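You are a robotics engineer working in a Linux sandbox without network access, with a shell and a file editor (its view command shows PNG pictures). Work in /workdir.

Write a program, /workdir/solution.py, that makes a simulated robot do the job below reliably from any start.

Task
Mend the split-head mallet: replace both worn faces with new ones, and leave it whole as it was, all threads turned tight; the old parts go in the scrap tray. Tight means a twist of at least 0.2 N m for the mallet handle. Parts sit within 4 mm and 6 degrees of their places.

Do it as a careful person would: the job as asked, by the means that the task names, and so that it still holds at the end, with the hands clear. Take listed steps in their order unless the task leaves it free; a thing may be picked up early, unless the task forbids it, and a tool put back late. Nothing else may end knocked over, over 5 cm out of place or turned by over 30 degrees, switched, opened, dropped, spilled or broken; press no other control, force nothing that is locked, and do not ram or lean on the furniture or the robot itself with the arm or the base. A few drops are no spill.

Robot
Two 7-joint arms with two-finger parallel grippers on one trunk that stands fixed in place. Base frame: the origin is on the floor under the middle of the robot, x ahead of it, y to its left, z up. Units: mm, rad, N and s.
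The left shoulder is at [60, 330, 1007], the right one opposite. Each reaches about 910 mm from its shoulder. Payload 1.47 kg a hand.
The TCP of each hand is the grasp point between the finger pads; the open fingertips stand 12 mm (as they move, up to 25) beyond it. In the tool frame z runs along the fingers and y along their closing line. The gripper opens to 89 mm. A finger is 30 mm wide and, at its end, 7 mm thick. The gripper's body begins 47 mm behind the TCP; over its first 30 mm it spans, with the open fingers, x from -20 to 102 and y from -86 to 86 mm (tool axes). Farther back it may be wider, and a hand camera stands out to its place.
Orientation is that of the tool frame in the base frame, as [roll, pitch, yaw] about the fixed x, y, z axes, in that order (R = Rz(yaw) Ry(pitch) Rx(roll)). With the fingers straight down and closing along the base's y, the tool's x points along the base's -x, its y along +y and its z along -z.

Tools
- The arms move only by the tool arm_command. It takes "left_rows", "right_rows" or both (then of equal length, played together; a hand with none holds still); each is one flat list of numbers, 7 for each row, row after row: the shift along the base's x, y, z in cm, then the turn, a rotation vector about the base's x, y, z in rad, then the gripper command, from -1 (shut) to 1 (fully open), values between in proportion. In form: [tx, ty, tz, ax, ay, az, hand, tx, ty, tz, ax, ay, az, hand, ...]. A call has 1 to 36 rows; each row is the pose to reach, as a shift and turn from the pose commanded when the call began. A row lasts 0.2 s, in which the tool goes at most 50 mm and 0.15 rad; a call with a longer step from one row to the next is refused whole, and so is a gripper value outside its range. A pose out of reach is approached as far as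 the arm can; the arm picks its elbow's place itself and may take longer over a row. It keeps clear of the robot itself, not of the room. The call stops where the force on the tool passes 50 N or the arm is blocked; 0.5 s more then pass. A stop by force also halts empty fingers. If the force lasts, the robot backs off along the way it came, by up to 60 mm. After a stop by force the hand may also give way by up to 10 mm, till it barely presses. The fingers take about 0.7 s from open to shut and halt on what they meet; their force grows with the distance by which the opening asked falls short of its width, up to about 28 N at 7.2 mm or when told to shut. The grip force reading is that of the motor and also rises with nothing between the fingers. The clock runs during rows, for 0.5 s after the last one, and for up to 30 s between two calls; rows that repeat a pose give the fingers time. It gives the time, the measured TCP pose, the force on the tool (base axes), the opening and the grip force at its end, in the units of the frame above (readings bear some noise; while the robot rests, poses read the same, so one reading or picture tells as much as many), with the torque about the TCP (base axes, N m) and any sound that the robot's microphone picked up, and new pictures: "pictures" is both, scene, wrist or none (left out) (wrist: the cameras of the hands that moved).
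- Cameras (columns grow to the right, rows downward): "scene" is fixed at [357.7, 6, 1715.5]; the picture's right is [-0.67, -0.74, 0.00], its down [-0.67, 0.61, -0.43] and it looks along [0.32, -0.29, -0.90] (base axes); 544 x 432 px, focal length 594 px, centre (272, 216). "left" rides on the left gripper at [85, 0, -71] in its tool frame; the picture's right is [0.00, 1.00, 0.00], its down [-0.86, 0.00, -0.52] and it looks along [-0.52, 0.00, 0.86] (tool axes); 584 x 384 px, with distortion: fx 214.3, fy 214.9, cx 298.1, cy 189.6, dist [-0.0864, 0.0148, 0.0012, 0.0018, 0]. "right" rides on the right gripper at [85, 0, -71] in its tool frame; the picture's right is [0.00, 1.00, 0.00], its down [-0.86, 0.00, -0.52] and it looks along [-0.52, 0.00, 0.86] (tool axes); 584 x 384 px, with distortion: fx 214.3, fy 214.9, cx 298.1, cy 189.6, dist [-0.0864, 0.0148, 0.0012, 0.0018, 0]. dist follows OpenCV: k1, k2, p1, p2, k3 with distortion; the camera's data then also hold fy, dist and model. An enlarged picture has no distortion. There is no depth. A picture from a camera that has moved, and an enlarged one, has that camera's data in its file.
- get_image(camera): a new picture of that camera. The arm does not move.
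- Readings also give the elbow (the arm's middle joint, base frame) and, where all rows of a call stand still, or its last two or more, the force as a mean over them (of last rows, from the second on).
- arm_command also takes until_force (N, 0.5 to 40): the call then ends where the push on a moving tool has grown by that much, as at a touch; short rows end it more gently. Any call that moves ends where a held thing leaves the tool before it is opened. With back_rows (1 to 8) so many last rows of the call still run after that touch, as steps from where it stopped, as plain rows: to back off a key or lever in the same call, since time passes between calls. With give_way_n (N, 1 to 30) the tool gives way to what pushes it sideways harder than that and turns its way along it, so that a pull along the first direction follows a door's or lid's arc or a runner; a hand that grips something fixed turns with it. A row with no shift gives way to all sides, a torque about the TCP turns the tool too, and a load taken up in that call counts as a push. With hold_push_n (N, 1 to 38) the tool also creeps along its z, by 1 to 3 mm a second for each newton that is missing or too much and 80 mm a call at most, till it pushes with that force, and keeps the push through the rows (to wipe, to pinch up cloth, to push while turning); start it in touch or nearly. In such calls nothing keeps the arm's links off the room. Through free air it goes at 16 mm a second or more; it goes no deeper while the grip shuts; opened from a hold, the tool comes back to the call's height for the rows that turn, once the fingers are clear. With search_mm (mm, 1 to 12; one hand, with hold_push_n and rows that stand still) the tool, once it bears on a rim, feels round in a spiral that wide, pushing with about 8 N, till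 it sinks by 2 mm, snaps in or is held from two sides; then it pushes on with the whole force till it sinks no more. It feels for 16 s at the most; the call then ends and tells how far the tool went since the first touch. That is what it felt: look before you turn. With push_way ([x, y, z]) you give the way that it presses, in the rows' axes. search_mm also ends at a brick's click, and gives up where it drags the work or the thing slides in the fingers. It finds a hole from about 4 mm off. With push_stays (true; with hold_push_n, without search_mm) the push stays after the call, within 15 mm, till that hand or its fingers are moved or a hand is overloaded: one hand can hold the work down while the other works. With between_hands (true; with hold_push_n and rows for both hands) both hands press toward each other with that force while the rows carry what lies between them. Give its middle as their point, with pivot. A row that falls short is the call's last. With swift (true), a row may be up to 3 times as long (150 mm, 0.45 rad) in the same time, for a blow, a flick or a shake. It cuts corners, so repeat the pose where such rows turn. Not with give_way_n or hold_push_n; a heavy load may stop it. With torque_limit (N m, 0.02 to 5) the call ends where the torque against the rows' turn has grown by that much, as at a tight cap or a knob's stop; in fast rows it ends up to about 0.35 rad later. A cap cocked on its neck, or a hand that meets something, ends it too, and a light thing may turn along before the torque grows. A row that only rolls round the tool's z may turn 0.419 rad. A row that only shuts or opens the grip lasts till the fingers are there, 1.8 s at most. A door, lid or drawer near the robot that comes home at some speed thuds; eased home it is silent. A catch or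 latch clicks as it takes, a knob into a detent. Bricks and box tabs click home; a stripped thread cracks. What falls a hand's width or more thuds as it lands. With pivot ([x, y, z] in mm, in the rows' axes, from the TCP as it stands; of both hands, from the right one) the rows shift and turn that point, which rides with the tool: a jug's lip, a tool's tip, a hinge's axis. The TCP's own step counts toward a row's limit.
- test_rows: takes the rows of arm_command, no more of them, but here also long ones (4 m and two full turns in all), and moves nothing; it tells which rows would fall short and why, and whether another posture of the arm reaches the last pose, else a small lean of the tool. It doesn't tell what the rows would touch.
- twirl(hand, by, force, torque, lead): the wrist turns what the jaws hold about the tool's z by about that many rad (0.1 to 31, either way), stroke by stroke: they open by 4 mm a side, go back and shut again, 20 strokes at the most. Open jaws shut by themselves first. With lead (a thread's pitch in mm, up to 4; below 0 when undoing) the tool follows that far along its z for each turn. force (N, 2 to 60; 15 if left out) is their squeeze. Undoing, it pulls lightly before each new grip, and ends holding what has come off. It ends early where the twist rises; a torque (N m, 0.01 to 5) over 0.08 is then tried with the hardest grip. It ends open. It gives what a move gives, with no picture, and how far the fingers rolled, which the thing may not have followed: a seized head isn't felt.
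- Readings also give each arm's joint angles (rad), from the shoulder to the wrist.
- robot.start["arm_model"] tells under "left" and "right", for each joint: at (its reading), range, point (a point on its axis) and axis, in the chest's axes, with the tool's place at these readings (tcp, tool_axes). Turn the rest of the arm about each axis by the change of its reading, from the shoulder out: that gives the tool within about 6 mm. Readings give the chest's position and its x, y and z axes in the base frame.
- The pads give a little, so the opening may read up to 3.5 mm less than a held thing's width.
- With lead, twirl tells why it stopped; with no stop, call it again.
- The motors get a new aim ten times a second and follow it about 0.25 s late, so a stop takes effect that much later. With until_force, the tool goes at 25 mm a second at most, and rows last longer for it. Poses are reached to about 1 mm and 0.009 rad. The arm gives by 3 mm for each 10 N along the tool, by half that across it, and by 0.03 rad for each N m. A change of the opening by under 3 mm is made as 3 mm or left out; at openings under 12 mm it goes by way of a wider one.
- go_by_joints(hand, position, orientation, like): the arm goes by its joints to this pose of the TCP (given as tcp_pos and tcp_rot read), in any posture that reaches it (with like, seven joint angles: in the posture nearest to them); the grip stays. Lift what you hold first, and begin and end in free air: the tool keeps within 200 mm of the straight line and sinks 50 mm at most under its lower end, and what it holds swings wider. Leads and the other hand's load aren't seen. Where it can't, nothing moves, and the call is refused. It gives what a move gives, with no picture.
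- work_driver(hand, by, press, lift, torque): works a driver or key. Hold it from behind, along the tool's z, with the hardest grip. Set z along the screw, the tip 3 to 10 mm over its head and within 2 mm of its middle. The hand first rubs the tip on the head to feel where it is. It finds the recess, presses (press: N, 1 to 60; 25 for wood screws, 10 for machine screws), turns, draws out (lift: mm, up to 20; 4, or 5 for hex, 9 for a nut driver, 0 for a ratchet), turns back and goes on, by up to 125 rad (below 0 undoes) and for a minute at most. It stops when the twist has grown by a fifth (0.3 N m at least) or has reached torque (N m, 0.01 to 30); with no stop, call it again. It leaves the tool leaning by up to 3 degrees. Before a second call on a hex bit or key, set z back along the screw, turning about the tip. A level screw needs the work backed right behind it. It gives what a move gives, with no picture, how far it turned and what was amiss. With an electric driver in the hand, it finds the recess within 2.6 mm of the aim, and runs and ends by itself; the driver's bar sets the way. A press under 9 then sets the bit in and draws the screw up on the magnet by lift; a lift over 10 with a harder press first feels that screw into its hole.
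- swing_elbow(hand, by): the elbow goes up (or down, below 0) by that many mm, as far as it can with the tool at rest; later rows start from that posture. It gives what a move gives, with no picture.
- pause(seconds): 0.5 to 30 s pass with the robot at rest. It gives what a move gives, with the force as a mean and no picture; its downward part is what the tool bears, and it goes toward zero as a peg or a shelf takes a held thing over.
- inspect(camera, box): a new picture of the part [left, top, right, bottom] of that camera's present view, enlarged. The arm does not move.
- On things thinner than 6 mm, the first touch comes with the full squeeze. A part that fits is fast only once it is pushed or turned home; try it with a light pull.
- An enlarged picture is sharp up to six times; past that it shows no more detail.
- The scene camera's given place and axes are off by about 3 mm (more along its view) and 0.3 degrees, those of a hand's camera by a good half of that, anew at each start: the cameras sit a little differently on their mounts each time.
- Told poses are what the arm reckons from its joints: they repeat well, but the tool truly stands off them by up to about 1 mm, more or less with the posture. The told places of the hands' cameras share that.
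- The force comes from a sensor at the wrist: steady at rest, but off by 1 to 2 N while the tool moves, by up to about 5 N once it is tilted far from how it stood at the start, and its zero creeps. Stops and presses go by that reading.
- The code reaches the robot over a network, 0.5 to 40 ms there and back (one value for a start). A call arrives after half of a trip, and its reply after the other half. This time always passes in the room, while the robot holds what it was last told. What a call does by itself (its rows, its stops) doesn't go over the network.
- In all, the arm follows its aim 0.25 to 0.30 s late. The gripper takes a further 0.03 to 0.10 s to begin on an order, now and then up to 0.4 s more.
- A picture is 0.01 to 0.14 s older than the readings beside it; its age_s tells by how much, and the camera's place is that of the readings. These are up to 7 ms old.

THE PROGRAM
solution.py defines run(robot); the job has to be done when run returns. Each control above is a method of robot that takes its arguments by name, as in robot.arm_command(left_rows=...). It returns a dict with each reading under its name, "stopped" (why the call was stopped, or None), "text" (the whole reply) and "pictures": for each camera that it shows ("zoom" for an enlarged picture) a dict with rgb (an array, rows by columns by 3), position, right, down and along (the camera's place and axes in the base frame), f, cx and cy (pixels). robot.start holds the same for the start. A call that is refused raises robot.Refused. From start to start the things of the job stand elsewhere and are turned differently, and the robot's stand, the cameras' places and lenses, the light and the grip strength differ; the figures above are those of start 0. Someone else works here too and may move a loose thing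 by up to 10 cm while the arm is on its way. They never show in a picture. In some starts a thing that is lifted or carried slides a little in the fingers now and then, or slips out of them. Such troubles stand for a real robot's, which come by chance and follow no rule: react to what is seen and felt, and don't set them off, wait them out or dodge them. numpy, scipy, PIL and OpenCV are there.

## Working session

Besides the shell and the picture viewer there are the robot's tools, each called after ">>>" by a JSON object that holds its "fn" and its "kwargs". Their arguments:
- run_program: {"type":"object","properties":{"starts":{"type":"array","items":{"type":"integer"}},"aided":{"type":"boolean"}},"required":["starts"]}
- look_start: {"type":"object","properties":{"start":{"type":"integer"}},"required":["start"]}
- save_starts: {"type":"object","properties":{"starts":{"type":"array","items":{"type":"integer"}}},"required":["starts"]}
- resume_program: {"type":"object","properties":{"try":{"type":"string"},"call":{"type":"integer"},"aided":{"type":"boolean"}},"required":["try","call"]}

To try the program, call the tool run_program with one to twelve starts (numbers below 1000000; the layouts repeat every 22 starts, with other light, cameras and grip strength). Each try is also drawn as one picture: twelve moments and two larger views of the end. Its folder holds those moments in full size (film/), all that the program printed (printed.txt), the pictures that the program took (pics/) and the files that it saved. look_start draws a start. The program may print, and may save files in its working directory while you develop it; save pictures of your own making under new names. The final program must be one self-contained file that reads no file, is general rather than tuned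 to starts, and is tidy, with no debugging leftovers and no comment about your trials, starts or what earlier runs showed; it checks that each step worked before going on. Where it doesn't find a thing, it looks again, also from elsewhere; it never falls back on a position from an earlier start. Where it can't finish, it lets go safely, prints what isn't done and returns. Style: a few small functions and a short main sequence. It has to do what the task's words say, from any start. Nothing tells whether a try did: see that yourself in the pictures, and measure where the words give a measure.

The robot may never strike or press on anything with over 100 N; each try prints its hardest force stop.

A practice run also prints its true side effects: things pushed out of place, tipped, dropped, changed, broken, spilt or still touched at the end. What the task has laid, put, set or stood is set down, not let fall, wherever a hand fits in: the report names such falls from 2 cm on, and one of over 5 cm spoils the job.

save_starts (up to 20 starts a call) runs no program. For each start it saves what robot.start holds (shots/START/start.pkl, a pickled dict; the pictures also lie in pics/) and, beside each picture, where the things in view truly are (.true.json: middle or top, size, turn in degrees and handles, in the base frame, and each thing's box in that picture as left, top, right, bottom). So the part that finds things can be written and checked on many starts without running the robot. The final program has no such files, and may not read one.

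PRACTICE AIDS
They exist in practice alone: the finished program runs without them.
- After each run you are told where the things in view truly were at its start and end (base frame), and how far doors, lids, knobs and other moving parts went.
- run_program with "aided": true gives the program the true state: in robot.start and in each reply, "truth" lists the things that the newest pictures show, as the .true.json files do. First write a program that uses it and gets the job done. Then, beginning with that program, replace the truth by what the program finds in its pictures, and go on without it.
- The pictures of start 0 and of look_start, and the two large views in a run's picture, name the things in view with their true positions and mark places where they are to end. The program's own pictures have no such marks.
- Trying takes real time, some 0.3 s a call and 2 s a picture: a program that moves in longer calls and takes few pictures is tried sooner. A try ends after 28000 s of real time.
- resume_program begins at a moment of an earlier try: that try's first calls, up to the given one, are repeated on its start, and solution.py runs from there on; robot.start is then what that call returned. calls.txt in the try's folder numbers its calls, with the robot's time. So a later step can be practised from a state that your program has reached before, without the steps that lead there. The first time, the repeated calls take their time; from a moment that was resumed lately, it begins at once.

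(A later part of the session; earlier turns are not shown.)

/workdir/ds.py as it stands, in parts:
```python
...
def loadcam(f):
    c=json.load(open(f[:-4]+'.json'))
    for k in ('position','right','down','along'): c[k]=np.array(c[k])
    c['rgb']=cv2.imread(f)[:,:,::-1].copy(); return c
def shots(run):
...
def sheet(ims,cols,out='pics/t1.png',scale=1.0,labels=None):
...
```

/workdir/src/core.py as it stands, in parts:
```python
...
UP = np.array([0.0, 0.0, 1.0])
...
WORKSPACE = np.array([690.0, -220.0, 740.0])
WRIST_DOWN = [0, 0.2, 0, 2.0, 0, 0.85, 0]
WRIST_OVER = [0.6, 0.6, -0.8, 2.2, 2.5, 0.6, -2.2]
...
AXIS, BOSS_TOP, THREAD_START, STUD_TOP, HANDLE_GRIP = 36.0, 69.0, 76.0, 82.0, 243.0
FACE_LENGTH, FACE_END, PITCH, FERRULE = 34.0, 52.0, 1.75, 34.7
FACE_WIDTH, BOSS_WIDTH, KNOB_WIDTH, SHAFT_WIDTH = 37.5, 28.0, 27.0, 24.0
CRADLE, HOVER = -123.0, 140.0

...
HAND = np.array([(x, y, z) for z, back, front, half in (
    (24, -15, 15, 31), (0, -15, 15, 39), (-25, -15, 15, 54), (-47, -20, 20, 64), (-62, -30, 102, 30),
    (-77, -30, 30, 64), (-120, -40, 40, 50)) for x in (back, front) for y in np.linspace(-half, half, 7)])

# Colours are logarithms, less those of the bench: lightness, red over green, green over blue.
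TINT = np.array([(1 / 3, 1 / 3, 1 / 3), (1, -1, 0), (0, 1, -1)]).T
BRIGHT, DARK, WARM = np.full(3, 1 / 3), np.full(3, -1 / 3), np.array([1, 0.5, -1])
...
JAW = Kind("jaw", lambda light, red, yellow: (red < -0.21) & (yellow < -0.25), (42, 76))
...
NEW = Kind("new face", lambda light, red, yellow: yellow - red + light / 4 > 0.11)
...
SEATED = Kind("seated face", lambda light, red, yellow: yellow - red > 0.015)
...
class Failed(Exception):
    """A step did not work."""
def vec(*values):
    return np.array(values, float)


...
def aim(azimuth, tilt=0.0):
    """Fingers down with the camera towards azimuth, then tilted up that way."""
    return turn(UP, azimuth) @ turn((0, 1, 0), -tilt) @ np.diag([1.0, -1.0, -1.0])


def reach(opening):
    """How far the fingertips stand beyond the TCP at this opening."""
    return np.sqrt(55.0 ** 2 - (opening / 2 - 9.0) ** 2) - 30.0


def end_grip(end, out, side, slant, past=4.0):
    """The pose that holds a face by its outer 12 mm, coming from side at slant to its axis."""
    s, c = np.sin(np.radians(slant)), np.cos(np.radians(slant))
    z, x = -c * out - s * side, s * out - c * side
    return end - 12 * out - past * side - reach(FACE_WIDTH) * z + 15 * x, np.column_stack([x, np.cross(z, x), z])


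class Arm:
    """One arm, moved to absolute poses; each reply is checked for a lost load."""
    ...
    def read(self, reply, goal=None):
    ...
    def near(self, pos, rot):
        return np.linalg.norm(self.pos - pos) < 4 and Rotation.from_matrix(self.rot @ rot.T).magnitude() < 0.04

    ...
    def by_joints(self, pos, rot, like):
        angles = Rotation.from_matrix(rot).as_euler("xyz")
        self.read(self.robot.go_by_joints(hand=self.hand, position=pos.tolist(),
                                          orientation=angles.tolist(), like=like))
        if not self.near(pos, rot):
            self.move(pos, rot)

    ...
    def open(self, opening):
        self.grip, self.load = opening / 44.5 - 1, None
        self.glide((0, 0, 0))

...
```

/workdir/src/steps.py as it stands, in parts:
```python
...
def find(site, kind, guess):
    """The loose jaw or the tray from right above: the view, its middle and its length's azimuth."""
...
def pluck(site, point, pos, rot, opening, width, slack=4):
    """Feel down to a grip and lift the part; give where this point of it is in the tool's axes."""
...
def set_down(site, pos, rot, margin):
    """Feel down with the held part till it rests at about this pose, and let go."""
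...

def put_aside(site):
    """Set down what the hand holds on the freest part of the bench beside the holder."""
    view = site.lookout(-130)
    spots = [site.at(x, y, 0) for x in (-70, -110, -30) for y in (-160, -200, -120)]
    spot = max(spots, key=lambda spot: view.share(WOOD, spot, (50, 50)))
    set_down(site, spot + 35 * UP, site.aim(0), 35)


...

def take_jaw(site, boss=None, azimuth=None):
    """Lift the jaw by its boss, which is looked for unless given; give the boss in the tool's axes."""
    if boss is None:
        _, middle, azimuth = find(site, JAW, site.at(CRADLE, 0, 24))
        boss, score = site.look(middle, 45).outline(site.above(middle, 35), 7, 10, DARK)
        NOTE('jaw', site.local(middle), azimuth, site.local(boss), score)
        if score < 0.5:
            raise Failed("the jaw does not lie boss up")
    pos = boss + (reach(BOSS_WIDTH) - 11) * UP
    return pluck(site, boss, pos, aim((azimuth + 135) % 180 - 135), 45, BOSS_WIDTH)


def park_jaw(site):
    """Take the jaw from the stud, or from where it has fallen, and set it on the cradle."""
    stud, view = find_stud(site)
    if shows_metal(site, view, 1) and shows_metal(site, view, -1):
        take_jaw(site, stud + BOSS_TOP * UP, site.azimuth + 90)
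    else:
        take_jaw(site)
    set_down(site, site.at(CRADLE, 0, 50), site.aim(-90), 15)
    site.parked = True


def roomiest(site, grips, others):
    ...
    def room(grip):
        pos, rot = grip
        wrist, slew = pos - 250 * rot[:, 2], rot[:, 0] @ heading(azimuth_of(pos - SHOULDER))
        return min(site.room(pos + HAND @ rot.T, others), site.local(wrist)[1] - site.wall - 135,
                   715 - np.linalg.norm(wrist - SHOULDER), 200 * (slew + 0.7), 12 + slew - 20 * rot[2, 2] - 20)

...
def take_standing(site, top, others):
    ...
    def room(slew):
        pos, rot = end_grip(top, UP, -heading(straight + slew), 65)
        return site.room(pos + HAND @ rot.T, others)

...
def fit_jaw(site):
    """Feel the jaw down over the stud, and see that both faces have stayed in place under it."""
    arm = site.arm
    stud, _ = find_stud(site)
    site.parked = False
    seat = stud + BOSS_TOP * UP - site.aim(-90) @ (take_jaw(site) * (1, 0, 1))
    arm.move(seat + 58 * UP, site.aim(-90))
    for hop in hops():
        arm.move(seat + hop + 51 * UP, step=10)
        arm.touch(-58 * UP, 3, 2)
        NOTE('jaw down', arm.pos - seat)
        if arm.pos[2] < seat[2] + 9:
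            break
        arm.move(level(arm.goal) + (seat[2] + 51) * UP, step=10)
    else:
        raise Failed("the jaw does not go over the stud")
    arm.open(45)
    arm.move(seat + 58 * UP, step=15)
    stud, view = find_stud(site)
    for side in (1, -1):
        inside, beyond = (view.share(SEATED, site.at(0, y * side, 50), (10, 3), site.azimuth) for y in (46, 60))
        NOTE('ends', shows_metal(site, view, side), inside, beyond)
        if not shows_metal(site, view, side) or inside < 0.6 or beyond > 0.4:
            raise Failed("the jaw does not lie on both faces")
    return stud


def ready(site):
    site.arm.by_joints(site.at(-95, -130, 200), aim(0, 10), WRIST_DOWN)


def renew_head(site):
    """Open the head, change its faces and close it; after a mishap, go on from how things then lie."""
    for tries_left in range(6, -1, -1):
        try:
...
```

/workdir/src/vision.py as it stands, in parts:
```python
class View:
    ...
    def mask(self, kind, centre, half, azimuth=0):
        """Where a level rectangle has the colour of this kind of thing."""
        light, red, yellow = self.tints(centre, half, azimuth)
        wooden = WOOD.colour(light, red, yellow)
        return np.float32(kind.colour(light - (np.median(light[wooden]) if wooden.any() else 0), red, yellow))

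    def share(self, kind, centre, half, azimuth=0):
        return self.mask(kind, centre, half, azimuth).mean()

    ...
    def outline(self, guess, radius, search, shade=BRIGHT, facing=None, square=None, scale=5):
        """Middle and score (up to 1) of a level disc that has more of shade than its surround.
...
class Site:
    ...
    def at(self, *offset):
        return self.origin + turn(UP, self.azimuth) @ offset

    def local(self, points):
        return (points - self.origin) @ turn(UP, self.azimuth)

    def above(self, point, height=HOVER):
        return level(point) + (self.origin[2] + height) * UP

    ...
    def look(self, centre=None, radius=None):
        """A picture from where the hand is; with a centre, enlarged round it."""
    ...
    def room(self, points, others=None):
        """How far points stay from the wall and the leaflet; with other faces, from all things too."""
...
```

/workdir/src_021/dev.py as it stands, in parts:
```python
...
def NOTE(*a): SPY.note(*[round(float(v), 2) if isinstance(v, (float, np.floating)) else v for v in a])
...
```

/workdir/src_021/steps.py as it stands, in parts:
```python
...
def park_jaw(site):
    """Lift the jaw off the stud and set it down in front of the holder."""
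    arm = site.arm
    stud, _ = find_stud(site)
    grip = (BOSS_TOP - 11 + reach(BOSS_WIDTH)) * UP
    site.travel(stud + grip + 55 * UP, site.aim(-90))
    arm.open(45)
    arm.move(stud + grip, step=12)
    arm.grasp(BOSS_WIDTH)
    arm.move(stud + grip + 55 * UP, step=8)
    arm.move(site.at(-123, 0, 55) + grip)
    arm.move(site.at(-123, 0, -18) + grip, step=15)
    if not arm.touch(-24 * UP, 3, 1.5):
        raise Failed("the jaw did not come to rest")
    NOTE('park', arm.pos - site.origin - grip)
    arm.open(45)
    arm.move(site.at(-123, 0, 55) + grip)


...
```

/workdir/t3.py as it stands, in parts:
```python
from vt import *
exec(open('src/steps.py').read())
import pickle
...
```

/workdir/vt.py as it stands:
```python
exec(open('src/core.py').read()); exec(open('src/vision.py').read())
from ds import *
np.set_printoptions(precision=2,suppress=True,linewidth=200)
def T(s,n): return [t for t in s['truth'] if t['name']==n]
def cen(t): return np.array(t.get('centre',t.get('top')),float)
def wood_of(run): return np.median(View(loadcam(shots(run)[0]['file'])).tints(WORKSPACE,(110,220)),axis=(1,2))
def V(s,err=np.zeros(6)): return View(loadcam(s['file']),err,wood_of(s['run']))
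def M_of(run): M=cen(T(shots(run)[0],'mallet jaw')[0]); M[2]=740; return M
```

```bash
cd /workdir && python - <<'E'
import re
p='src/core.py'; s=open(p).read()
s=s.replace('''        angles = Rotation.from_matrix(rot).as_euler("xyz")
        self.read(self.robot.go_by_joints(hand=self.hand, position=pos.tolist(),
                                          orientation=angles.tolist(), like=like))
        if not self.near(pos, rot):
''','''        angles = Rotation.from_matrix(rot).as_euler("xyz").tolist()
        try:
            self.read(self.robot.go_by_joints(hand=self.hand, position=pos.tolist(), orientation=angles, like=like))
        except self.robot.Refused as refusal:
            raise Failed(f"the {self.hand} arm cannot get to {pos.round()}: {refusal}")
        if not self.near(pos, rot):
''')
s=s.replace("FACE_WIDTH, BOSS_WIDTH, KNOB_WIDTH, SHAFT_WIDTH = 37.5, 28.0, 27.0, 24.0","FACE_WIDTH, JAW_LENGTH, BOSS_WIDTH, KNOB_WIDTH, SHAFT_WIDTH = 37.5, 76.0, 28.0, 27.0, 24.0")
s=s.replace("WRIST_DOWN = [0, 0.2, 0, 2.0, 0, 0.85, 0]","WRIST_DOWN = [0, 0.1, 0, 2.0, 0, 0.7, 0]")
open(p,'w').write(s)
p='src/steps.py'; s=open(p).read()
s=s.replace('''def put_aside(site):
    """Set down what the hand holds on the freest part of the bench beside the holder."""''','''def put_aside(site, azimuth=0, tilt=0):
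    """Set down what the hand holds on the freest part of the bench beside the holder."""''')
s=s.replace("set_down(site, spot + 35 * UP, site.aim(0), 35)","set_down(site, spot + 30 * UP, site.aim(azimuth, tilt), 40)")
a=s.index('def take_jaw'); b=s.index('def park_jaw')
s=s[:a]+'''def roll_jaw(site, view, middle, azimuth):
    """Take the toppled jaw by its ends and set it down with its boss turned upwards."""
    across = view.mask(JAW, middle, (38, 18), azimuth).mean(axis=1)
    to_boss = azimuth + (90 if across[:12].mean() > across[-12:].mean() else -90)
    NOTE('roll', to_boss, across[:12].mean(), across[-12:].mean())
    grips = [(site.above(middle, 29), aim(to_boss, tilt)) for tilt in (-25, 0)]
    pos, rot = grips[int(site.room(grips[0][0] + HAND @ grips[0][1].T, []) < 0)]
    pluck(site, middle, pos, rot, 89, JAW_LENGTH, 7)
    put_aside(site, -80, 50)


def take_jaw(site, boss, azimuth):
    """Lift the jaw by its boss; give the boss in the tool's axes."""
    pos = boss + (reach(BOSS_WIDTH) - 11) * UP
    return pluck(site, boss, pos, aim((azimuth + 135) % 180 - 135), 45, BOSS_WIDTH)


def take_loose_jaw(site):
    for _ in range(4):
        view, middle, azimuth = find(site, JAW, site.at(CRADLE, 0, 24))
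        boss, score = site.look(middle, 45).outline(site.above(middle, 35), 7, 10, DARK)
        NOTE('jaw', site.local(middle), azimuth, site.local(boss), score)
        if score > 0.5:
            return take_jaw(site, boss, azimuth)
        roll_jaw(site, view, middle, azimuth)
    raise Failed("the jaw does not lie boss up")


'''+s[b:]
s=s.replace('''    else:
        take_jaw(site)
''','''    else:
        take_loose_jaw(site)
''').replace("(take_jaw(site) * (1, 0, 1))","(take_loose_jaw(site) * (1, 0, 1))")
s=s.replace("view.share(SEATED, site.at(0, y * side, 50), (10, 3), site.azimuth) for y in (46, 60))","view.share(NEW, site.at(0, y * side, 50), (10, 3), site.azimuth) for y in (45, 60))").replace("inside < 0.6 or beyond > 0.4","inside < 0.4 or beyond > 0.5")
s=s.replace('''def ready(site):
    site.arm.by_joints(site.at(-95, -130, 200), aim(0, 10), WRIST_DOWN)
''','''def ready(site):
    """Bring the arm into its usual posture above the bench."""
    try:
        site.arm.by_joints(site.at(-95, -130, 200), aim(0, 10), WRIST_DOWN)
    except Failed:
        site.arm.by_joints(site.at(-40, -130, 330), aim(0, 35), WRIST_DOWN)
''')
open(p,'w').write(s)
E
cat > src/drop.py <<'E'


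import random as _random
DROP = {}          # name of a function on the stack at the grasp -> chance
_rnd = _random.Random(); _state = dict(t=None, n=0)
_glide, _grasp, _by_joints = Arm.glide, Arm.grasp, Arm.by_joints
def _g(self, *a, **k):
    _state['t'] = None
    _grasp(self, *a, **k)
    names = [f.name for f in _tb.extract_stack()]
    if self.hand == 'right' and 'find_stud' not in names and _state['n'] < DROP.get('most', 99) and _rnd.random() < max([0] + [p for n, p in DROP.items() if n in names]):
        _state['t'] = _rnd.uniform(0.7, 3.8); _state['n'] += 1
def _gl(self, shift, spin=(0, 0, 0), step=35.0, **options):
    if _state['t'] is None or not self.load or self.hand != 'right' or options: return _glide(self, shift, spin, step, **options)
    shift, spin = vec(*shift), vec(*spin)
    count = int(min(36, 1 + max(np.linalg.norm(shift) / step, np.linalg.norm(spin) / 0.13)))
    if _state['t'] > 0.2 * count + 0.5:
        _state['t'] -= 0.2 * count + 0.5; return _glide(self, shift, spin, step)
    m = min(int(_state['t'] / 0.2), count - 1); _state['t'] = None; g = min((self.opening + 14) / 44.5 - 1, 1)
    rows = [float(v) for i, k in enumerate(np.arange(1, count + 1) / count) for v in (*(k * shift / 10), *(k * spin), -1 if i < m else g)]
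    NOTE('DROP', m, count, self.goal + shift * m / count)
    self.robot.arm_command(right_rows=rows); self.robot.pause(seconds=0.5)
    self.read(self.robot.arm_command(right_rows=[0, 0, 0, 0, 0, 0, -1]))
def _bj(self, *a):
    if _state['t'] is not None and self.load and self.hand == 'right': _state['t'] = 0; _gl(self, (0, 0, 0))
    return _by_joints(self, *a)
Arm.grasp, Arm.glide, Arm.by_joints = _g, _gl, _bj
E
cat > src/x4.py <<'E'

DROP.update(take_jaw=0.6)
scrap_faces = renew_faces = lambda site: None
_rh = renew_head
def renew_head(site):
    try: _rh(site)
    except Failed as e: NOTE('ROUND', e)
    _rh(site)
E
cat src/core.py src/vision.py src/steps.py src/dev.py src/drop.py src/x4.py > solution.py; python -m pyflakes solution.py
```

```text
python3.13: No module named pyflakes
```

>>> {"fn": "run_program", "kwargs": {"starts": [94,98,99,100,101,102], "aided": true}}

```text
start 94: the program ran to its end; ended at 507 s after 248 calls; force stops 0; side effects: sm handle is still touched; picture: runs/025_start94/film.png
truly, at the start (base frame, mm): new face middle [840.0, -441.0, 757.0], turned 21.0 degrees; new face middle [595.0, -314.0, 757.0], turned 12.0 degrees; mallet jaw middle [705.0, -130.0, 793.0], turned -90.0 degrees; mallet handle middle [705.0, -130.0, 917.0], turned -90.0 degrees; worn face middle [705.0, -95.0, 776.0], turned -177.0 degrees; worn face middle [705.0, -165.0, 776.0], turned -165.0 degrees; scrap top [620.0, 31.0, 744.0], turned 76.0 degrees; scrap tray middle [620.0, 31.0, 753.0], turned 76.0 degrees
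truly, at the end (base frame, mm): new face middle [840.0, -441.0, 757.0], turned 21.0 degrees; new face middle [595.0, -314.0, 757.0], turned 12.0 degrees; mallet jaw middle [561.0, -128.0, 760.0], turned -91.0 degrees; mallet handle middle [590.0, 306.0, 937.0], turned -73.0 degrees; worn face middle [705.0, -95.0, 776.0], turned 180.0 degrees; worn face middle [705.0, -170.0, 776.0], turned 4.0 degrees; scrap top [620.0, 31.0, 744.0], turned 76.0 degrees; nail set middle [684.0, 216.0, 756.0], turned -90.0 degrees; mallet crown middle [705.0, -130.0, 787.0], turned -90.0 degrees; green curved claw hammer middle [690.0, 314.0, 751.0], turned -90.0 degrees; scrap tray middle [620.0, 31.0, 753.0], turned 76.0 degrees; yellow tack hammer middle [678.0, 448.0, 748.0], turned -90.0 degrees; hammer peg middle [622.0, 561.0, 782.0], turned -90.0 degrees; hammer peg middle [664.0, 561.0, 782.0], turned -90.0 degrees; hammer peg middle [706.0, 561.0, 782.0], turned -90.0 degrees; mallet leaflet middle [824.0, -63.0, 890.0], turned -88.0 degrees
e 358, in room
    for bx, by, length, width, top in boxes + FIXTURES + [(*self.local(self.tray)[:2], 55, 55, 26)]:
                                                            ~~~~~~~~~~^^^^^^^^^^^
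  File "solution.py", line 303, in local
    return (points - self.origin) @ turn(UP, self.azimuth)
            ~~~~~~~^~~~~~~~~~~~~
TypeError: unsupported operand type(s) for -: 'NoneType' and 'float'

start 98: the program ran to its end; ended at 526 s after 350 calls; force stops 0; side effects: sm jaw on the floor; sm handle is still touched; picture: runs/025_start98/film.png
truly, at the start (base frame, mm): new face middle [714.0, -282.0, 757.0], turned 149.0 degrees; new face middle [831.0, -386.0, 757.0], turned -103.0 degrees; mallet jaw middle [705.0, -130.0, 793.0], turned -90.0 degrees; mallet handle middle [705.0, -130.0, 917.0], turned -90.0 degrees; worn face middle [705.0, -95.0, 776.0], turned -177.0 degrees; worn face middle [705.0, -165.0, 776.0], turned -165.0 degrees; scrap top [670.0, 94.0, 744.0], turned -92.0 degrees
truly, at the end (base frame, mm): new face middle [714.0, -282.0, 757.0], turned 149.0 degrees; new face middle [831.0, -386.0, 757.0], turned -103.0 degrees; mallet handle middle [588.0, 308.0, 938.0], turned -15.0 degrees; worn face middle [704.0, -95.0, 776.0], turned 0.0 degrees; worn face middle [704.0, -166.0, 776.0], turned 1.0 degrees; scrap top [670.0, 94.0, 744.0], turned -92.0 degrees; nail set middle [684.0, 216.0, 756.0], turned -90.0 degrees; green curved claw hammer middle [690.0, 314.0, 751.0], turned -90.0 degrees; mallet crown middle [704.0, -130.0, 787.0], turned -90.0 degrees; yellow tack hammer middle [678.0, 448.0, 748.0], turned -90.0 degrees; hammer peg middle [622.0, 561.0, 782.0], turned -90.0 degrees; mallet leaflet middle [840.0, -120.0, 890.0], turned -88.0 degrees; scrap tray middle [670.0, 94.0, 753.0], turned -92.0 degrees; hammer peg middle [664.0, 561.0, 782.0], turned -90.0 degrees; hammer peg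 middle [706.0, 561.0, 782.0], turned -90.0 degrees; hammer peg middle [748.0, 561.0, 782.0], turned -90.0 degrees
FAILED the jaw is not to be seen

start 99: the program ran to its end; ended at 651 s after 391 calls; force stops 0; side effects: sm jaw on the floor; sm handle is still touched; picture: runs/025_start99/film.png
truly, at the start (base frame, mm): new face middle [622.0, -314.0, 757.0], turned -37.0 degrees; new face middle [705.0, -342.0, 757.0], turned 0.0 degrees; mallet jaw middle [705.0, -180.0, 793.0], turned -90.0 degrees; mallet handle middle [705.0, -180.0, 917.0], turned -90.0 degrees; worn face middle [705.0, -145.0, 776.0], turned -177.0 degrees; worn face middle [705.0, -215.0, 776.0], turned -165.0 degrees; scrap top [697.0, -6.0, 744.0], turned -109.0 degrees
truly, at the end (base frame, mm): new face middle [622.0, -314.0, 757.0], turned -37.0 degrees; new face middle [705.0, -342.0, 757.0], turned 0.0 degrees; mallet handle middle [591.0, 258.0, 933.0], turned -23.0 degrees; worn face middle [705.0, -144.0, 776.0], turned 0.0 degrees; worn face middle [705.0, -216.0, 776.0], turned 180.0 degrees; scrap top [697.0, -6.0, 744.0], turned -109.0 degrees; nail set middle [684.0, 166.0, 756.0], turned -90.0 degrees; green curved claw hammer middle [690.0, 264.0, 751.0], turned -90.0 degrees; mallet crown middle [705.0, -180.0, 787.0], turned -90.0 degrees; yellow tack hammer middle [678.0, 398.0, 748.0], turned -90.0 degrees; mallet leaflet middle [833.0, -186.0, 890.0], turned -90.0 degrees; hammer peg middle [622.0, 511.0, 782.0], turned -90.0 degrees; hammer peg middle [664.0, 511.0, 782.0], turned -90.0 degrees; hammer peg middle [706.0, 511.0, 782.0], turned -90.0 degrees; hammer peg middle [748.0, 511.0, 782.0], turned -90.0 degrees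; scrap tray middle [697.0, -6.0, 753.0], turned -109.0 degrees
FAILED the jaw is not to be seen

start 100: the program ran to its end; ended at 600 s after 376 calls; force stops 0; side effects: sm handle is still touched; picture: runs/025_start100/film.png
truly, at the start (base frame, mm): new face middle [646.0, -293.0, 757.0], turned -85.0 degrees; new face middle [588.0, -392.0, 757.0], turned -125.0 degrees; mallet jaw middle [705.0, -130.0, 793.0], turned -90.0 degrees; mallet handle middle [705.0, -130.0, 917.0], turned -90.0 degrees; worn face middle [705.0, -95.0, 776.0], turned -177.0 degrees; worn face middle [705.0, -165.0, 776.0], turned -165.0 degrees; scrap top [696.0, 58.0, 744.0], turned -125.0 degrees; scrap tray middle [696.0, 58.0, 753.0], turned -125.0 degrees
truly, at the end (base frame, mm): new face middle [646.0, -293.0, 757.0], turned -85.0 degrees; new face middle [588.0, -392.0, 757.0], turned -125.0 degrees; mallet jaw middle [630.0, -128.0, 756.0], turned -86.0 degrees; mallet handle middle [591.0, 309.0, 929.0], turned -32.0 degrees; worn face middle [704.0, -94.0, 776.0], turned 2.0 degrees; worn face middle [706.0, -165.0, 776.0], turned -178.0 degrees; scrap top [696.0, 58.0, 744.0], turned -125.0 degrees; nail set middle [684.0, 216.0, 756.0], turned -90.0 degrees; green curved claw hammer middle [690.0, 314.0, 751.0], turned -90.0 degrees; mallet crown middle [705.0, -130.0, 787.0], turned -89.0 degrees; yellow tack hammer middle [678.0, 448.0, 748.0], turned -90.0 degrees; mallet leaflet middle [837.0, -173.0, 890.0], turned -90.0 degrees; hammer peg middle [622.0, 561.0, 782.0], turned -90.0 degrees; hammer peg middle [664.0, 561.0, 782.0], turned -90.0 degrees; hammer peg middle [706.0, 561.0, 782.0], turned -90.0 degrees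; scrap tray middle [696.0, 58.0, 753.0], turned -125.0 degrees
FAILED the right hand has not gripped its part

start 101: the program ran to its end; ended at 694 s after 422 calls; force stops 0; side effects: sm jaw on the floor; sm handle is still touched; picture: runs/025_start101/film.png
truly, at the start (base frame, mm): new face middle [623.0, -238.0, 757.0], turned 17.0 degrees; new face middle [671.0, -319.0, 757.0], turned 19.0 degrees; mallet jaw middle [705.0, -130.0, 793.0], turned -90.0 degrees; mallet handle middle [705.0, -130.0, 917.0], turned -90.0 degrees; worn face middle [705.0, -95.0, 776.0], turned -177.0 degrees; worn face middle [705.0, -165.0, 776.0], turned -165.0 degrees; scrap top [665.0, 19.0, 744.0], turned -75.0 degrees
truly, at the end (base frame, mm): new face middle [623.0, -238.0, 757.0], turned 17.0 degrees; new face middle [671.0, -319.0, 757.0], turned 19.0 degrees; mallet handle middle [590.0, 307.0, 934.0], turned -16.0 degrees; worn face middle [704.0, -95.0, 776.0], turned -178.0 degrees; worn face middle [706.0, -166.0, 776.0], turned -178.0 degrees; scrap top [665.0, 19.0, 744.0], turned -75.0 degrees; nail set middle [684.0, 216.0, 756.0], turned -90.0 degrees; green curved claw hammer middle [690.0, 314.0, 751.0], turned -90.0 degrees; mallet crown middle [705.0, -130.0, 787.0], turned -89.0 degrees; yellow tack hammer middle [678.0, 448.0, 748.0], turned -90.0 degrees; hammer peg middle [622.0, 561.0, 782.0], turned -90.0 degrees; hammer peg middle [664.0, 561.0, 782.0], turned -90.0 degrees; mallet leaflet middle [844.0, -91.0, 890.0], turned -90.0 degrees; hammer peg middle [706.0, 561.0, 782.0], turned -90.0 degrees; hammer peg middle [748.0, 561.0, 782.0], turned -90.0 degrees; hammer peg middle [664.0, 609.0, 782.0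], turned -90.0 degrees
FAILED the jaw is not to be seen

start 102: the program ran to its end; ended at 452 s after 239 calls; force stops 0; side effects: sm handle is still touched; picture: runs/025_start102/film.png
truly, at the start (base frame, mm): new face middle [723.0, -236.0, 757.0], turned 57.0 degrees; new face middle [735.0, -407.0, 757.0], turned 164.0 degrees; mallet jaw middle [705.0, -130.0, 793.0], turned -90.0 degrees; mallet handle middle [705.0, -130.0, 917.0], turned -90.0 degrees; worn face middle [705.0, -95.0, 776.0], turned -177.0 degrees; worn face middle [705.0, -165.0, 776.0], turned -165.0 degrees; scrap top [626.0, 18.0, 744.0], turned -97.0 degrees; scrap tray middle [626.0, 18.0, 753.0], turned -97.0 degrees
truly, at the end (base frame, mm): new face middle [723.0, -236.0, 757.0], turned 57.0 degrees; new face middle [735.0, -407.0, 757.0], turned 164.0 degrees; mallet jaw middle [616.0, -131.0, 759.0], turned -78.0 degrees; mallet handle middle [589.0, 309.0, 935.0], turned -15.0 degrees; worn face middle [705.0, -95.0, 776.0], turned -180.0 degrees; worn face middle [705.0, -166.0, 776.0], turned 177.0 degrees; scrap top [626.0, 18.0, 744.0], turned -97.0 degrees; mallet crown middle [705.0, -130.0, 787.0], turned -89.0 degrees; nail set middle [684.0, 216.0, 756.0], turned -90.0 degrees; green curved claw hammer middle [690.0, 314.0, 751.0], turned -90.0 degrees; scrap tray middle [626.0, 18.0, 753.0], turned -97.0 degrees; yellow tack hammer middle [678.0, 448.0, 748.0], turned -90.0 degrees; hammer peg middle [622.0, 561.0, 782.0], turned -90.0 degrees; hammer peg middle [664.0, 561.0, 782.0], turned -90.0 degrees; mallet leaflet middle [847.0, -131.0, 890.0], turned -90.0 degrees; hammer peg middle [706.0, 561.0, 782.0], turned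 -90.0 degrees
e 358, in room
    for bx, by, length, width, top in boxes + FIXTURES + [(*self.local(self.tray)[:2], 55, 55, 26)]:
                                                            ~~~~~~~~~~^^^^^^^^^^^
  File "solution.py", line 303, in local
    return (points - self.origin) @ turn(UP, self.azimuth)
            ~~~~~~~^~~~~~~~~~~~~
TypeError: unsupported operand type(s) for -: 'NoneType' and 'float'
```

```bash
cd /workdir && cat > dr.py <<'E'
# each drop and where the thing lay afterwards
import sys,glob,re
pat=sys.argv[2]
for f in sorted(glob.glob(f'runs/{sys.argv[1]}*/log.txt')):
    print('==',f.split('/')[1]); L=open(f).read().split('\n'); want=False
    for i,l in enumerate(L):
        if l.startswith('# DROP'): print('  DROP',l[7:],L[i+1].split(' [')[0].split('head>')[-1][:40],end=' -> '); want=True
        elif 'left the tool' in l: print('  SLIP',l[:90],end=' -> '); want=True
        elif want and re.search(pat+r'\[',l) and not l.startswith('#'): print(l.split()[0],re.findall(pat+r'\[[^\]]*\]\S*',l)); want=False
        elif re.match(r'# (roll|FAILED|ROUND|RETRY (?!the right hand has lost|the jaw does not lie on both)|worn\?|lying\?)',l): print('     ',l[:110])
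E
python dr.py 025 jaw
```

```text
== 025_start100
  DROP 3 4 [ 614.49 -127.81  877.94] park_jaw>set_down>travel>move>_gl -> 60 ['jaw[630, -128, 756]/-86/180']
      # RETRY the right hand has not gripped its part
      # RETRY the right hand has not gripped its part
      # RETRY the right hand has not gripped its part
      # RETRY the right hand has not gripped its part
      # RETRY the right hand has not gripped its part
      # RETRY the right hand has not gripped its part
      # ROUND the right hand has not gripped its part
      # RETRY the right hand has not gripped its part
      # RETRY the right hand has not gripped its part
      # RETRY the right hand has not gripped its part
      # RETRY the right hand has not gripped its part
      # RETRY the right hand has not gripped its part
      # RETRY the right hand has not gripped its part
      # RETRY the right hand has not gripped its part
      # FAILED the right hand has not gripped its part
== 025_start101
  DROP 3 6 [ 581.63 -128.89  842.77] park_jaw>set_down>move>_gl -> 61 ['jaw[548, -119, 758]/-100/5']
  DROP 1 2 [ 563.89 -123.45  880.13] park_jaw>set_down>travel>move>_gl -> 88 ['jaw[547, -118, 758]/-108/4']
  DROP 5 10 [ 544.87 -116.88  834.6 ] park_jaw>take_loose_jaw>take_jaw>pluck>m -> 114 ['jaw[533, -116, 757]/-97/0']
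  DROP 3 10 [ 580.92 -129.53  816.35] fit_jaw>take_loose_jaw>take_jaw>pluck>mo -> 166 ['jaw[581, -130, 760]/-91/0']
  DROP 6 10 [ 580.16 -128.91  843.68] park_jaw>take_loose_jaw>take_jaw>pluck>m -> 184 ['jaw[569, -130, 759]/-82/0']
  DROP 9 10 [ 581.56 -129.13  871.01] fit_jaw>take_loose_jaw>take_jaw>pluck>mo ->   SLIP 253 501s r renew_head>renew_head>fit_jaw>take_loose_jaw>take_jaw>pluck>move>_gl [580.4, -1 ->       # ROUND the right hand has lost its part
258 ['jaw[579, -129, 760]/-93/0']
  DROP 1 6 [ 581.66 -128.98  867.58] park_jaw>set_down>move>_gl -> 278 ['jaw[493, 241, 16]/-82/180']
      # RETRY the jaw is not to be seen
      # RETRY the jaw is not to be seen
      # RETRY the jaw is not to be seen
      # RETRY the jaw is not to be seen
      # RETRY the jaw is not to be seen
      # RETRY the jaw is not to be seen
      # FAILED the jaw is not to be seen
== 025_start102
  DROP 3 4 [ 612.56 -129.39  878.16] park_jaw>set_down>travel>move>_gl -> 60 ['jaw[623, -132, 758]/-82/4']
  DROP 5 10 [ 623.52 -131.38  832.57] park_jaw>take_loose_jaw>take_jaw>pluck>m -> 84 ['jaw[627, -131, 757]/-90/0']
  DROP 7 10 [ 626.14 -130.44  850.85] park_jaw>take_loose_jaw>take_jaw>pluck>m -> 109 ['jaw[627, -130, 757]/-90/0']
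  DROP 8 10 [ 626.16 -128.74  860.05] park_jaw>take_loose_jaw>take_jaw>pluck>m -> 133 ['jaw[633, -131, 757]/-89/0']
      # RETRY the right hand has not gripped its part
  DROP 3 4 [ 673.95 -129.09  878.82] fit_jaw>move>_gl -> 204 ['jaw[605, -131, 759]/-78/167']
      # RETRY the right hand has not gripped its part
      # ROUND the right hand has not gripped its part
      # roll 183.3 0.64 0.33
== 025_start94
  DROP 0 4 [ 706.19 -130.89  879.7 ] park_jaw>set_down>travel>move>_gl -> 101 ['jaw[705, -131, 793]/-90/1']
  DROP 3 6 [ 582.75 -130.83  842.17] park_jaw>set_down>move>_gl -> 116 ['jaw[581, -130, 760]/-91/0']
  DROP 9 10 [ 581.1  -130.78  870.54] park_jaw>take_loose_jaw>take_jaw>pluck>m ->   SLIP 127 334s r renew_head>renew_head>park_jaw>take_loose_jaw>take_jaw>pluck>move>_gl [581.7, - -> 134 ['jaw[587, -129, 760]/-89/0']
  DROP 9 10 [ 587.51 -129.82  870.57] park_jaw>take_loose_jaw>take_jaw>pluck>m -> 152 ['jaw[585, -129, 760]/-89/0']
  SLIP 183 416s r renew_head>renew_head>fit_jaw>take_loose_jaw>take_jaw>pluck>move>_gl [582.2, -1 -> 188 ['jaw[582, -131, 760]/-89/0']
  SLIP 199 439s r renew_head>renew_head>park_jaw>take_loose_jaw>take_jaw>pluck>move>_gl [581.5, - ->       # ROUND the right hand has lost its part
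204 ['jaw[579, -129, 760]/-91/0']
  DROP 0 4 [ 582.52 -130.98  879.65] fit_jaw>move>_gl -> 243 ['jaw[561, -128, 760]/-91/116']
      # roll 159.08 0.64 0.5
== 025_start98
  DROP 3 4 [ 611.47 -129.16  879.44] park_jaw>set_down>travel>move>_gl -> 60 ['jaw[681, -95, 19]/118/109']
      # RETRY the jaw is not to be seen
      # RETRY the jaw is not to be seen
      # RETRY the jaw is not to be seen
      # RETRY the jaw is not to be seen
      # RETRY the jaw is not to be seen
      # RETRY the jaw is not to be seen
      # ROUND the jaw is not to be seen
      # RETRY the jaw is not to be seen
      # RETRY the jaw is not to be seen
      # RETRY the jaw is not to be seen
      # RETRY the jaw is not to be seen
      # RETRY the jaw is not to be seen
      # RETRY the jaw is not to be seen
      # RETRY the jaw is not to be seen
      # FAILED the jaw is not to be seen
== 025_start99
  DROP 7 10 [ 581.38 -178.48  851.06] fit_jaw>take_loose_jaw>take_jaw>pluck>mo -> 119 ['jaw[577, -183, 760]/-88/0']
  DROP 3 10 [ 575.77 -181.85  814.61] park_jaw>take_loose_jaw>take_jaw>pluck>m -> 137 ['jaw[580, -180, 760]/-80/0']
  DROP 0 6 [ 581.59 -179.52  878.5 ] park_jaw>set_down>move>_gl -> 157 ['jaw[581, -180, 760]/-90/0']
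  DROP 0 1 [ 580.59 -179.64  878.49] park_jaw>set_down>travel>move>_gl -> 196 ['jaw[582, -181, 760]/-90/0']
  DROP 5 10 [ 581.71 -180.2   832.86] fit_jaw>take_loose_jaw>take_jaw>pluck>mo -> 214 ['jaw[578, -180, 760]/-90/0']
  SLIP 225 469s r renew_head>renew_head>park_jaw>take_loose_jaw>take_jaw>pluck>move>_gl [578.5, - ->       # ROUND the right hand has lost its part
230 ['jaw[583, -178, 760]/-90/0']
  DROP 1 6 [ 581.59 -179.57  865.95] park_jaw>set_down>move>_gl -> 250 ['jaw[361, -292, 17]/89/0']
      # RETRY the jaw is not to be seen
      # RETRY the jaw is not to be seen
      # RETRY the jaw is not to be seen
      # RETRY the jaw is not to be seen
      # RETRY the jaw is not to be seen
      # RETRY the jaw is not to be seen
      # FAILED the jaw is not to be seen
```

```bash
cd /workdir && python -c "
from vt import *
L=[]
for r in ('025_start100','025_start102','025_start94','025_start101','025_start99'):
    seen=set()
    for s in shots(r):
        if s['by'].endswith('take_loose_jaw>look'):
            t=T(s,'mallet jaw')[0]; k=(tuple(np.round(cen(t)/8)),round(t['tilt']/10))
            if k not in seen: seen.add(k); L.append((s,t))
print(len(L))
sheet([loadcam(s['file'])['rgb'] for s,t in L[:12]],4,scale=0.5,labels=[f\"{s['run'][4:]} {s['n']} t{t['tilt']}\" for s,t in L])
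"; grep "^# jaw \[" runs/025_start10[02]/log.txt | uniq -w 40 | cut -c1-120 | head -20
```

```text
18
runs/025_start100/log.txt:# jaw [-74.07   2.78  24.  ] 93.99 [-74.65   2.29  35.  ] 0.76
runs/025_start100/log.txt:# jaw [-74.29   2.03  24.  ] 93.99 [-74.79   1.9   35.  ] 0.75
runs/025_start100/log.txt:# jaw [-73.95   2.18  24.  ] 93.75 [-74.59   1.78  35.  ] 0.77
runs/025_start100/log.txt:# jaw [-74.02   2.13  24.  ] 93.99 [-74.55   1.89  35.  ] 0.77
runs/025_start100/log.txt:# jaw [-73.93   2.19  24.  ] 93.9 [-74.5    1.88  35.  ] 0.75
runs/025_start100/log.txt:# jaw [-74.19   1.64  24.  ] 93.81 [-74.64   1.67  35.  ] 0.77
runs/025_start100/log.txt:# jaw [-74.01   2.36  24.  ] 93.69 [-74.63   1.93  35.  ] 0.76
runs/025_start100/log.txt:# jaw [-73.82   2.22  24.  ] 93.73 [-74.78   2.    35.  ] 0.76
runs/025_start100/log.txt:# jaw [-74.15   1.87  24.  ] 93.75 [-74.71   1.79  35.  ] 0.75
runs/025_start100/log.txt:# jaw [-73.78   2.26  24.  ] 93.81 [-74.46   1.83  35.  ] 0.76
runs/025_start100/log.txt:# jaw [-74.24   1.78  24.  ] 93.75 [-74.79   1.67  35.  ] 0.76
runs/025_start100/log.txt:# jaw [-74.05   1.97  24.  ] 93.58 [-74.71   1.81  35.  ] 0.75
runs/025_start100/log.txt:# jaw [-74.24   2.28  24.  ] 93.75 [-74.73   1.94  35.  ] 0.76
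runs/025_start102/log.txt:# jaw [-84.61  -2.37  24.  ] 98.13 [-81.19  -1.97  35.  ] 0.91
runs/025_start102/log.txt:# jaw [-80.5  -0.9  24. ] 90.0 [-78.58  -1.03  35.  ] 0.92
runs/025_start102/log.txt:# jaw [-80.03   0.96  24.  ] 90.0 [-78.55   0.68  35.  ] 0.92
runs/025_start102/log.txt:# jaw [-74.5   -0.92  24.  ] 90.0 [-72.91  -1.03  35.  ] 0.92
runs/025_start102/log.txt:# jaw [-75.03  -1.    24.  ] 91.85 [-72.93  -1.07  35.  ] 0.92
runs/025_start102/log.txt:# jaw [-124.03   -0.01   24.  ] 88.94 [-123.39   -0.29   35.  ] 0.92
runs/025_start102/log.txt:# jaw [-96.12  -0.83  24.  ] 102.09 [-95.75  -1.51  35.  ] 0.71
```

View /workdir/pics/t1.png

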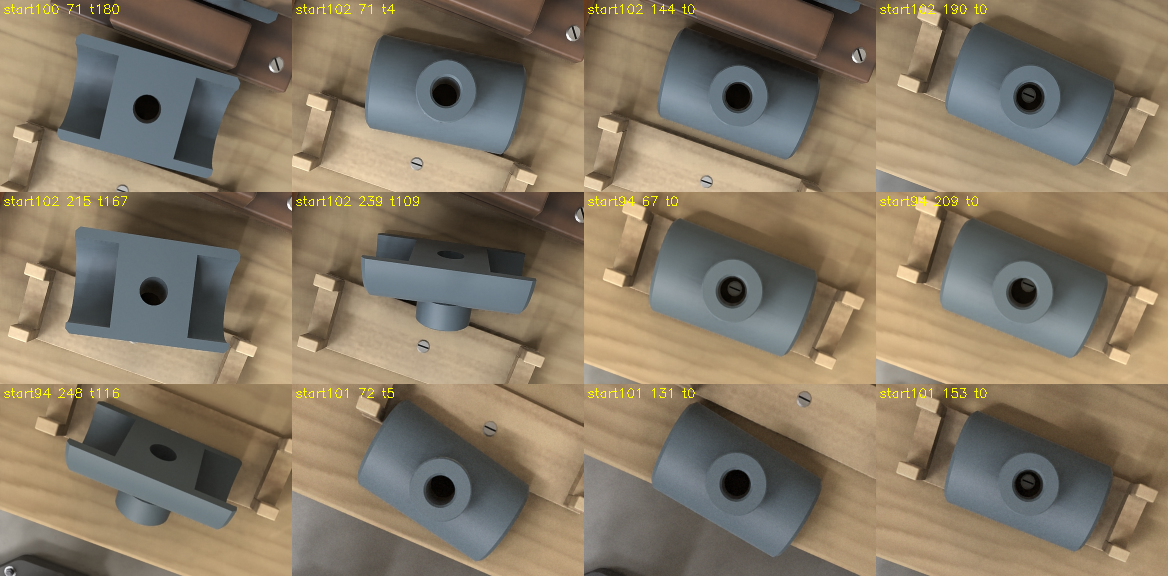

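```bash
cd /workdir && python -c "
from vt import *
for r in ('025_start100','025_start102','025_start94','025_start101','025_start99','024_start88','024_start90','024_start96','024_start94'):
    seen=set(); o=[]
    for s in shots(r):
        if s['by'].endswith('jaw>look') and T(s,'mallet jaw'):
            t=T(s,'mallet jaw')[0]; k=(tuple(np.round(cen(t)/8)),round(t['tilt']/10))
            if k in seen: continue
            seen.add(k); v=V(s); g=cen(t); g[2]=773.5
            h,sc=v.outline(g,7,10,DARK); b,sb=v.outline(h,14,2,BRIGHT); o.append((t['tilt'],round(float(sc),2),round(float(sb),2)))
    print(r,o)
"; grep -n "not gripped" -B8 runs/025_start102/log.txt | head -9 | sed 's/run>//;s/renew_head>//g' | cut -c1-170
```

```text
025_start100 [(180, 0.79, 0.02)]
025_start102 [(4, 0.91, 0.51), (0, 0.91, 0.42), (0, 0.92, 0.39), (167, 0.67, 0.02), (109, 0.21, 0.0)]
025_start94 [(0, 0.92, 0.46), (0, 0.92, 0.42), (116, 0.32, 0.1)]
025_start101 [(5, 0.93, 0.4), (0, 0.93, 0.36), (0, 0.92, 0.45), (0, 0.93, 0.54), (0, 0.92, 0.4)]
025_start99 [(0, 0.92, 0.4), (0, 0.92, 0.37), (0, 0.92, 0.46), (0, 0.92, 0.38)]
024_start88 [(0, 0.92, 0.38)]
024_start90 [(0, 0.92, 0.6)]
024_start96 [(0, 0.92, 0.42)]
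024_start94 [(109, 0.18, 0.19)]
165-145 324s r park_jaw>take_loose_jaw>take_jaw>pluck>open>_gl [571.7, -150.1, 882.8] az19 F [0.1, -0.2, 0.2] o 44.8 q [0.2, 0.2, 0.2, 2.2, -0.1, 0.5, 0.0] 
166-146 327s r park_jaw>take_loose_jaw>take_jaw>pluck>travel>move>_gl [633.1, -130.3, 877.9] az-90 F [0.0, 0.2, -0.3] o 44.8 q [0.4, 0.5, -0.1, 1.6, 0.1, 1.0, 1.9] 
167-147 328s r park_jaw>take_loose_jaw>take_jaw>pluck>move>_gl [632.3, -130.3, 827.0] az-90 F [0.1, 0.1, 0.3] o 44.8 q [0.4, 0.6, -0.1, 1.6, 0.1, 0.9, 1.9] 
168-148 332s r park_jaw>take_loose_jaw>take_jaw>pluck>touch>_gl [632.2, -130.3, 796.0] az-90 F [-1.0, 0.4, 1.5] o 44.8 q [0.4, 0.7, -0.1, 1.6, 0.1, 0.9, 1.8] ose now lies
169-149 333s r park_jaw>take_loose_jaw>take_jaw>pluck>touch>_gl [632.7, -130.5, 795.8] az-90 F [-1.2, 0.4, 1.6] o 44.8 q [0.4, 0.7, -0.1, 1.6, 0.1, 0.9, 1.8] ose now lies
170-150 334s r park_jaw>take_loose_jaw>take_jaw>pluck>move>_gl [632.8, -130.7, 799.3] az-90 F [-0.2, 0.2, 0.2] o 44.8 q [0.4, 0.6, -0.1, 1.6, 0.1, 0.9, 1.8] 
171-151 335s r park_jaw>take_loose_jaw>take_jaw>pluck>_g>grasp>_gl [632.7, -130.7, 799.1] az-90 F [0.0, 0.2, 0.3] o 0.0 q [0.4, 0.6, -0.1, 1.6, 0.1, 0.9, 1.8] 
172-152 336s r park_jaw>take_loose_jaw>take_jaw>pluck>_g>grasp>open>_gl [632.7, -130.7, 799.1] az-90 F [0.0, 0.1, 0.3] o 12.0 q [0.4, 0.6, -0.1, 1.6, 0.1, 0.9, 1.8] 
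173:# RETRY the right hand has not gripped its part
```

```bash
cd /workdir && python - <<'E'
p='src/core.py'; s=open(p).read()
a=s.index('CRADLE, HOVER'); b=s.index('# Colours are')
s=s[:a]+'''PARK, HOVER = -76.0, 140.0

# Stud, crown, plate and the cradle's posts as boxes: x, y, half length, half width, top.
FIXTURES = [(0, 0, 6, 6, STUD_TOP), (0, 0, 43, 45, 37), (0, 0, 42, 60, 12), (-123, 49, 23, 6, 37), (-123, -49, 23, 6, 37)]

'''+s[b:]
s=s.replace('''def end_grip(''','''def hull(pos, rot, opening):
    """Points on the outside of the hand in this pose."""
    half = opening / 2
    layers = ((reach(opening), -15, 15, half + 7), (0, -15, 15, half + 15), (-25, -15, 15, half + 30),
              (-47, -20, 20, half + 40), (-62, -30, 102, 30), (-77, -30, 30, 64), (-120, -40, 40, 50))
    return pos + np.array([(x, y, z) for z, *xs, side in layers for x in xs for y in np.linspace(-side, side, 9)]) @ rot.T


def end_grip(''')
open(p,'w').write(s)
p='src/vision.py'; s=open(p).read()
s=s.replace('''            for bx, by, length, width, top in boxes + FIXTURES + [(*self.local(self.tray)[:2], 55, 55, 26)]:
''','''            if self.tray is not None:
                boxes.append((*self.local(self.tray)[:2], 55, 55, 26))
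            for bx, by, length, width, top in boxes + FIXTURES:
''')
open(p,'w').write(s)
p='src/steps.py'; s=open(p).read()
s=s.replace("site.room(pos + HAND @ rot.T, others), site.local","site.room(hull(pos, rot, 52), others), site.local").replace("return site.room(pos + HAND @ rot.T, others)","return site.room(hull(pos, rot, 48), others)")
a=s.index('def roll_jaw'); b=s.index('def park_jaw')
s=s[:a]+'''def shift_jaw(site, view, middle, azimuth, upright):
    """Move a toppled or hemmed-in jaw to a free place; held by its ends, it is rolled boss up on the way."""
    across = view.mask(JAW, middle, (38, 18), azimuth).mean(axis=1)
    to_boss = azimuth + (90 if across[:12].mean() > across[-12:].mean() else -90)
    pos, roll = site.above(middle, 29), 0 if upright else 25
    grips = ((aim(to_boss, -roll), 89, JAW_LENGTH, 2 * roll), (aim(to_boss), 89, JAW_LENGTH, 2 * roll),
             (aim(azimuth % 180 - 90 + 90), 60, 41, 0))
    rot, opening, width, tilt = max(grips, key=lambda grip: min(site.room(hull(pos, *grip[:2]), []), 0))
    NOTE('roll', to_boss, across[:12].mean(), across[-12:].mean(), upright, opening, rot[2, 2], [site.room(hull(pos, *grip[:2]), []).round() for grip in grips])
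    pluck(site, middle, pos, rot, opening, width, 12)
    put_aside(site, -80, tilt)


def boss_grip(boss, azimuth):
    return boss + (reach(BOSS_WIDTH) - 11) * UP, aim((azimuth + 135) % 180 - 135), 39


def take_loose_jaw(site):
    """Lift the jaw from the bench by its boss; give the boss in the tool's axes."""
    for _ in range(5):
        view, middle, azimuth = find(site, JAW, site.at(PARK, 0, 24))
        close = site.look(middle, 45)
        boss, score = close.outline(site.above(middle, BOSS_TOP - AXIS), 7, 10, DARK)
        upright = score + close.outline(boss, BOSS_WIDTH / 2, 2)[1] > 1.05
        NOTE('jaw', site.local(middle), azimuth, site.local(boss), score, upright)
        if upright and site.room(hull(*boss_grip(boss, azimuth)), []) > 0:
            return pluck(site, boss, *boss_grip(boss, azimuth), BOSS_WIDTH)
        shift_jaw(site, view, middle, azimuth, upright)
    raise Failed("the jaw does not lie boss up")


'''.replace("aim(azimuth % 180 - 90 + 90)","aim((azimuth + 135) % 180 - 135)")+s[b:]
s=s.replace('''        take_jaw(site, stud + BOSS_TOP * UP, site.azimuth + 90)
''','''        pluck(site, stud, *boss_grip(stud + BOSS_TOP * UP, site.azimuth + 90), BOSS_WIDTH)
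''').replace("set_down(site, site.at(CRADLE, 0, 50), site.aim(-90), 15)","set_down(site, site.at(PARK, 0, 47), site.aim(-90), 15)").replace("and set it on the cradle.","and set it down in front of the holder.")
open(p,'w').write(s)
p='src/drop.py'; s=open(p).read()
s=s.replace("    self.robot.arm_command(right_rows=rows); self","    self.robot.arm_command(right_rows=rows[:7 * (m + 2)]); self")
open(p,'w').write(s)
E
grep -n "HAND\b\|CRADLE" src/core.py src/vision.py src/steps.py; sed -i 's/DROP.update(take_jaw=0.6)/DROP.update(park_jaw=0.6, fit_jaw=0.4, lo=1.6, hi=2.6)/' src/x4.py
python - <<'E'
p='/workdir/src/drop.py'; s=open(p).read()
s=s.replace("'find_stud' not in names and","'find_stud' not in names and 'shift_jaw' not in names and").replace("_rnd.uniform(0.7, 3.8)","_rnd.uniform(DROP.get('lo', 0.7), DROP.get('hi', 3.8))")
open(p,'w').write(s)
E
cat src/core.py src/vision.py src/steps.py src/dev.py src/drop.py src/x4.py > solution.py
```

```text
(no output)
```

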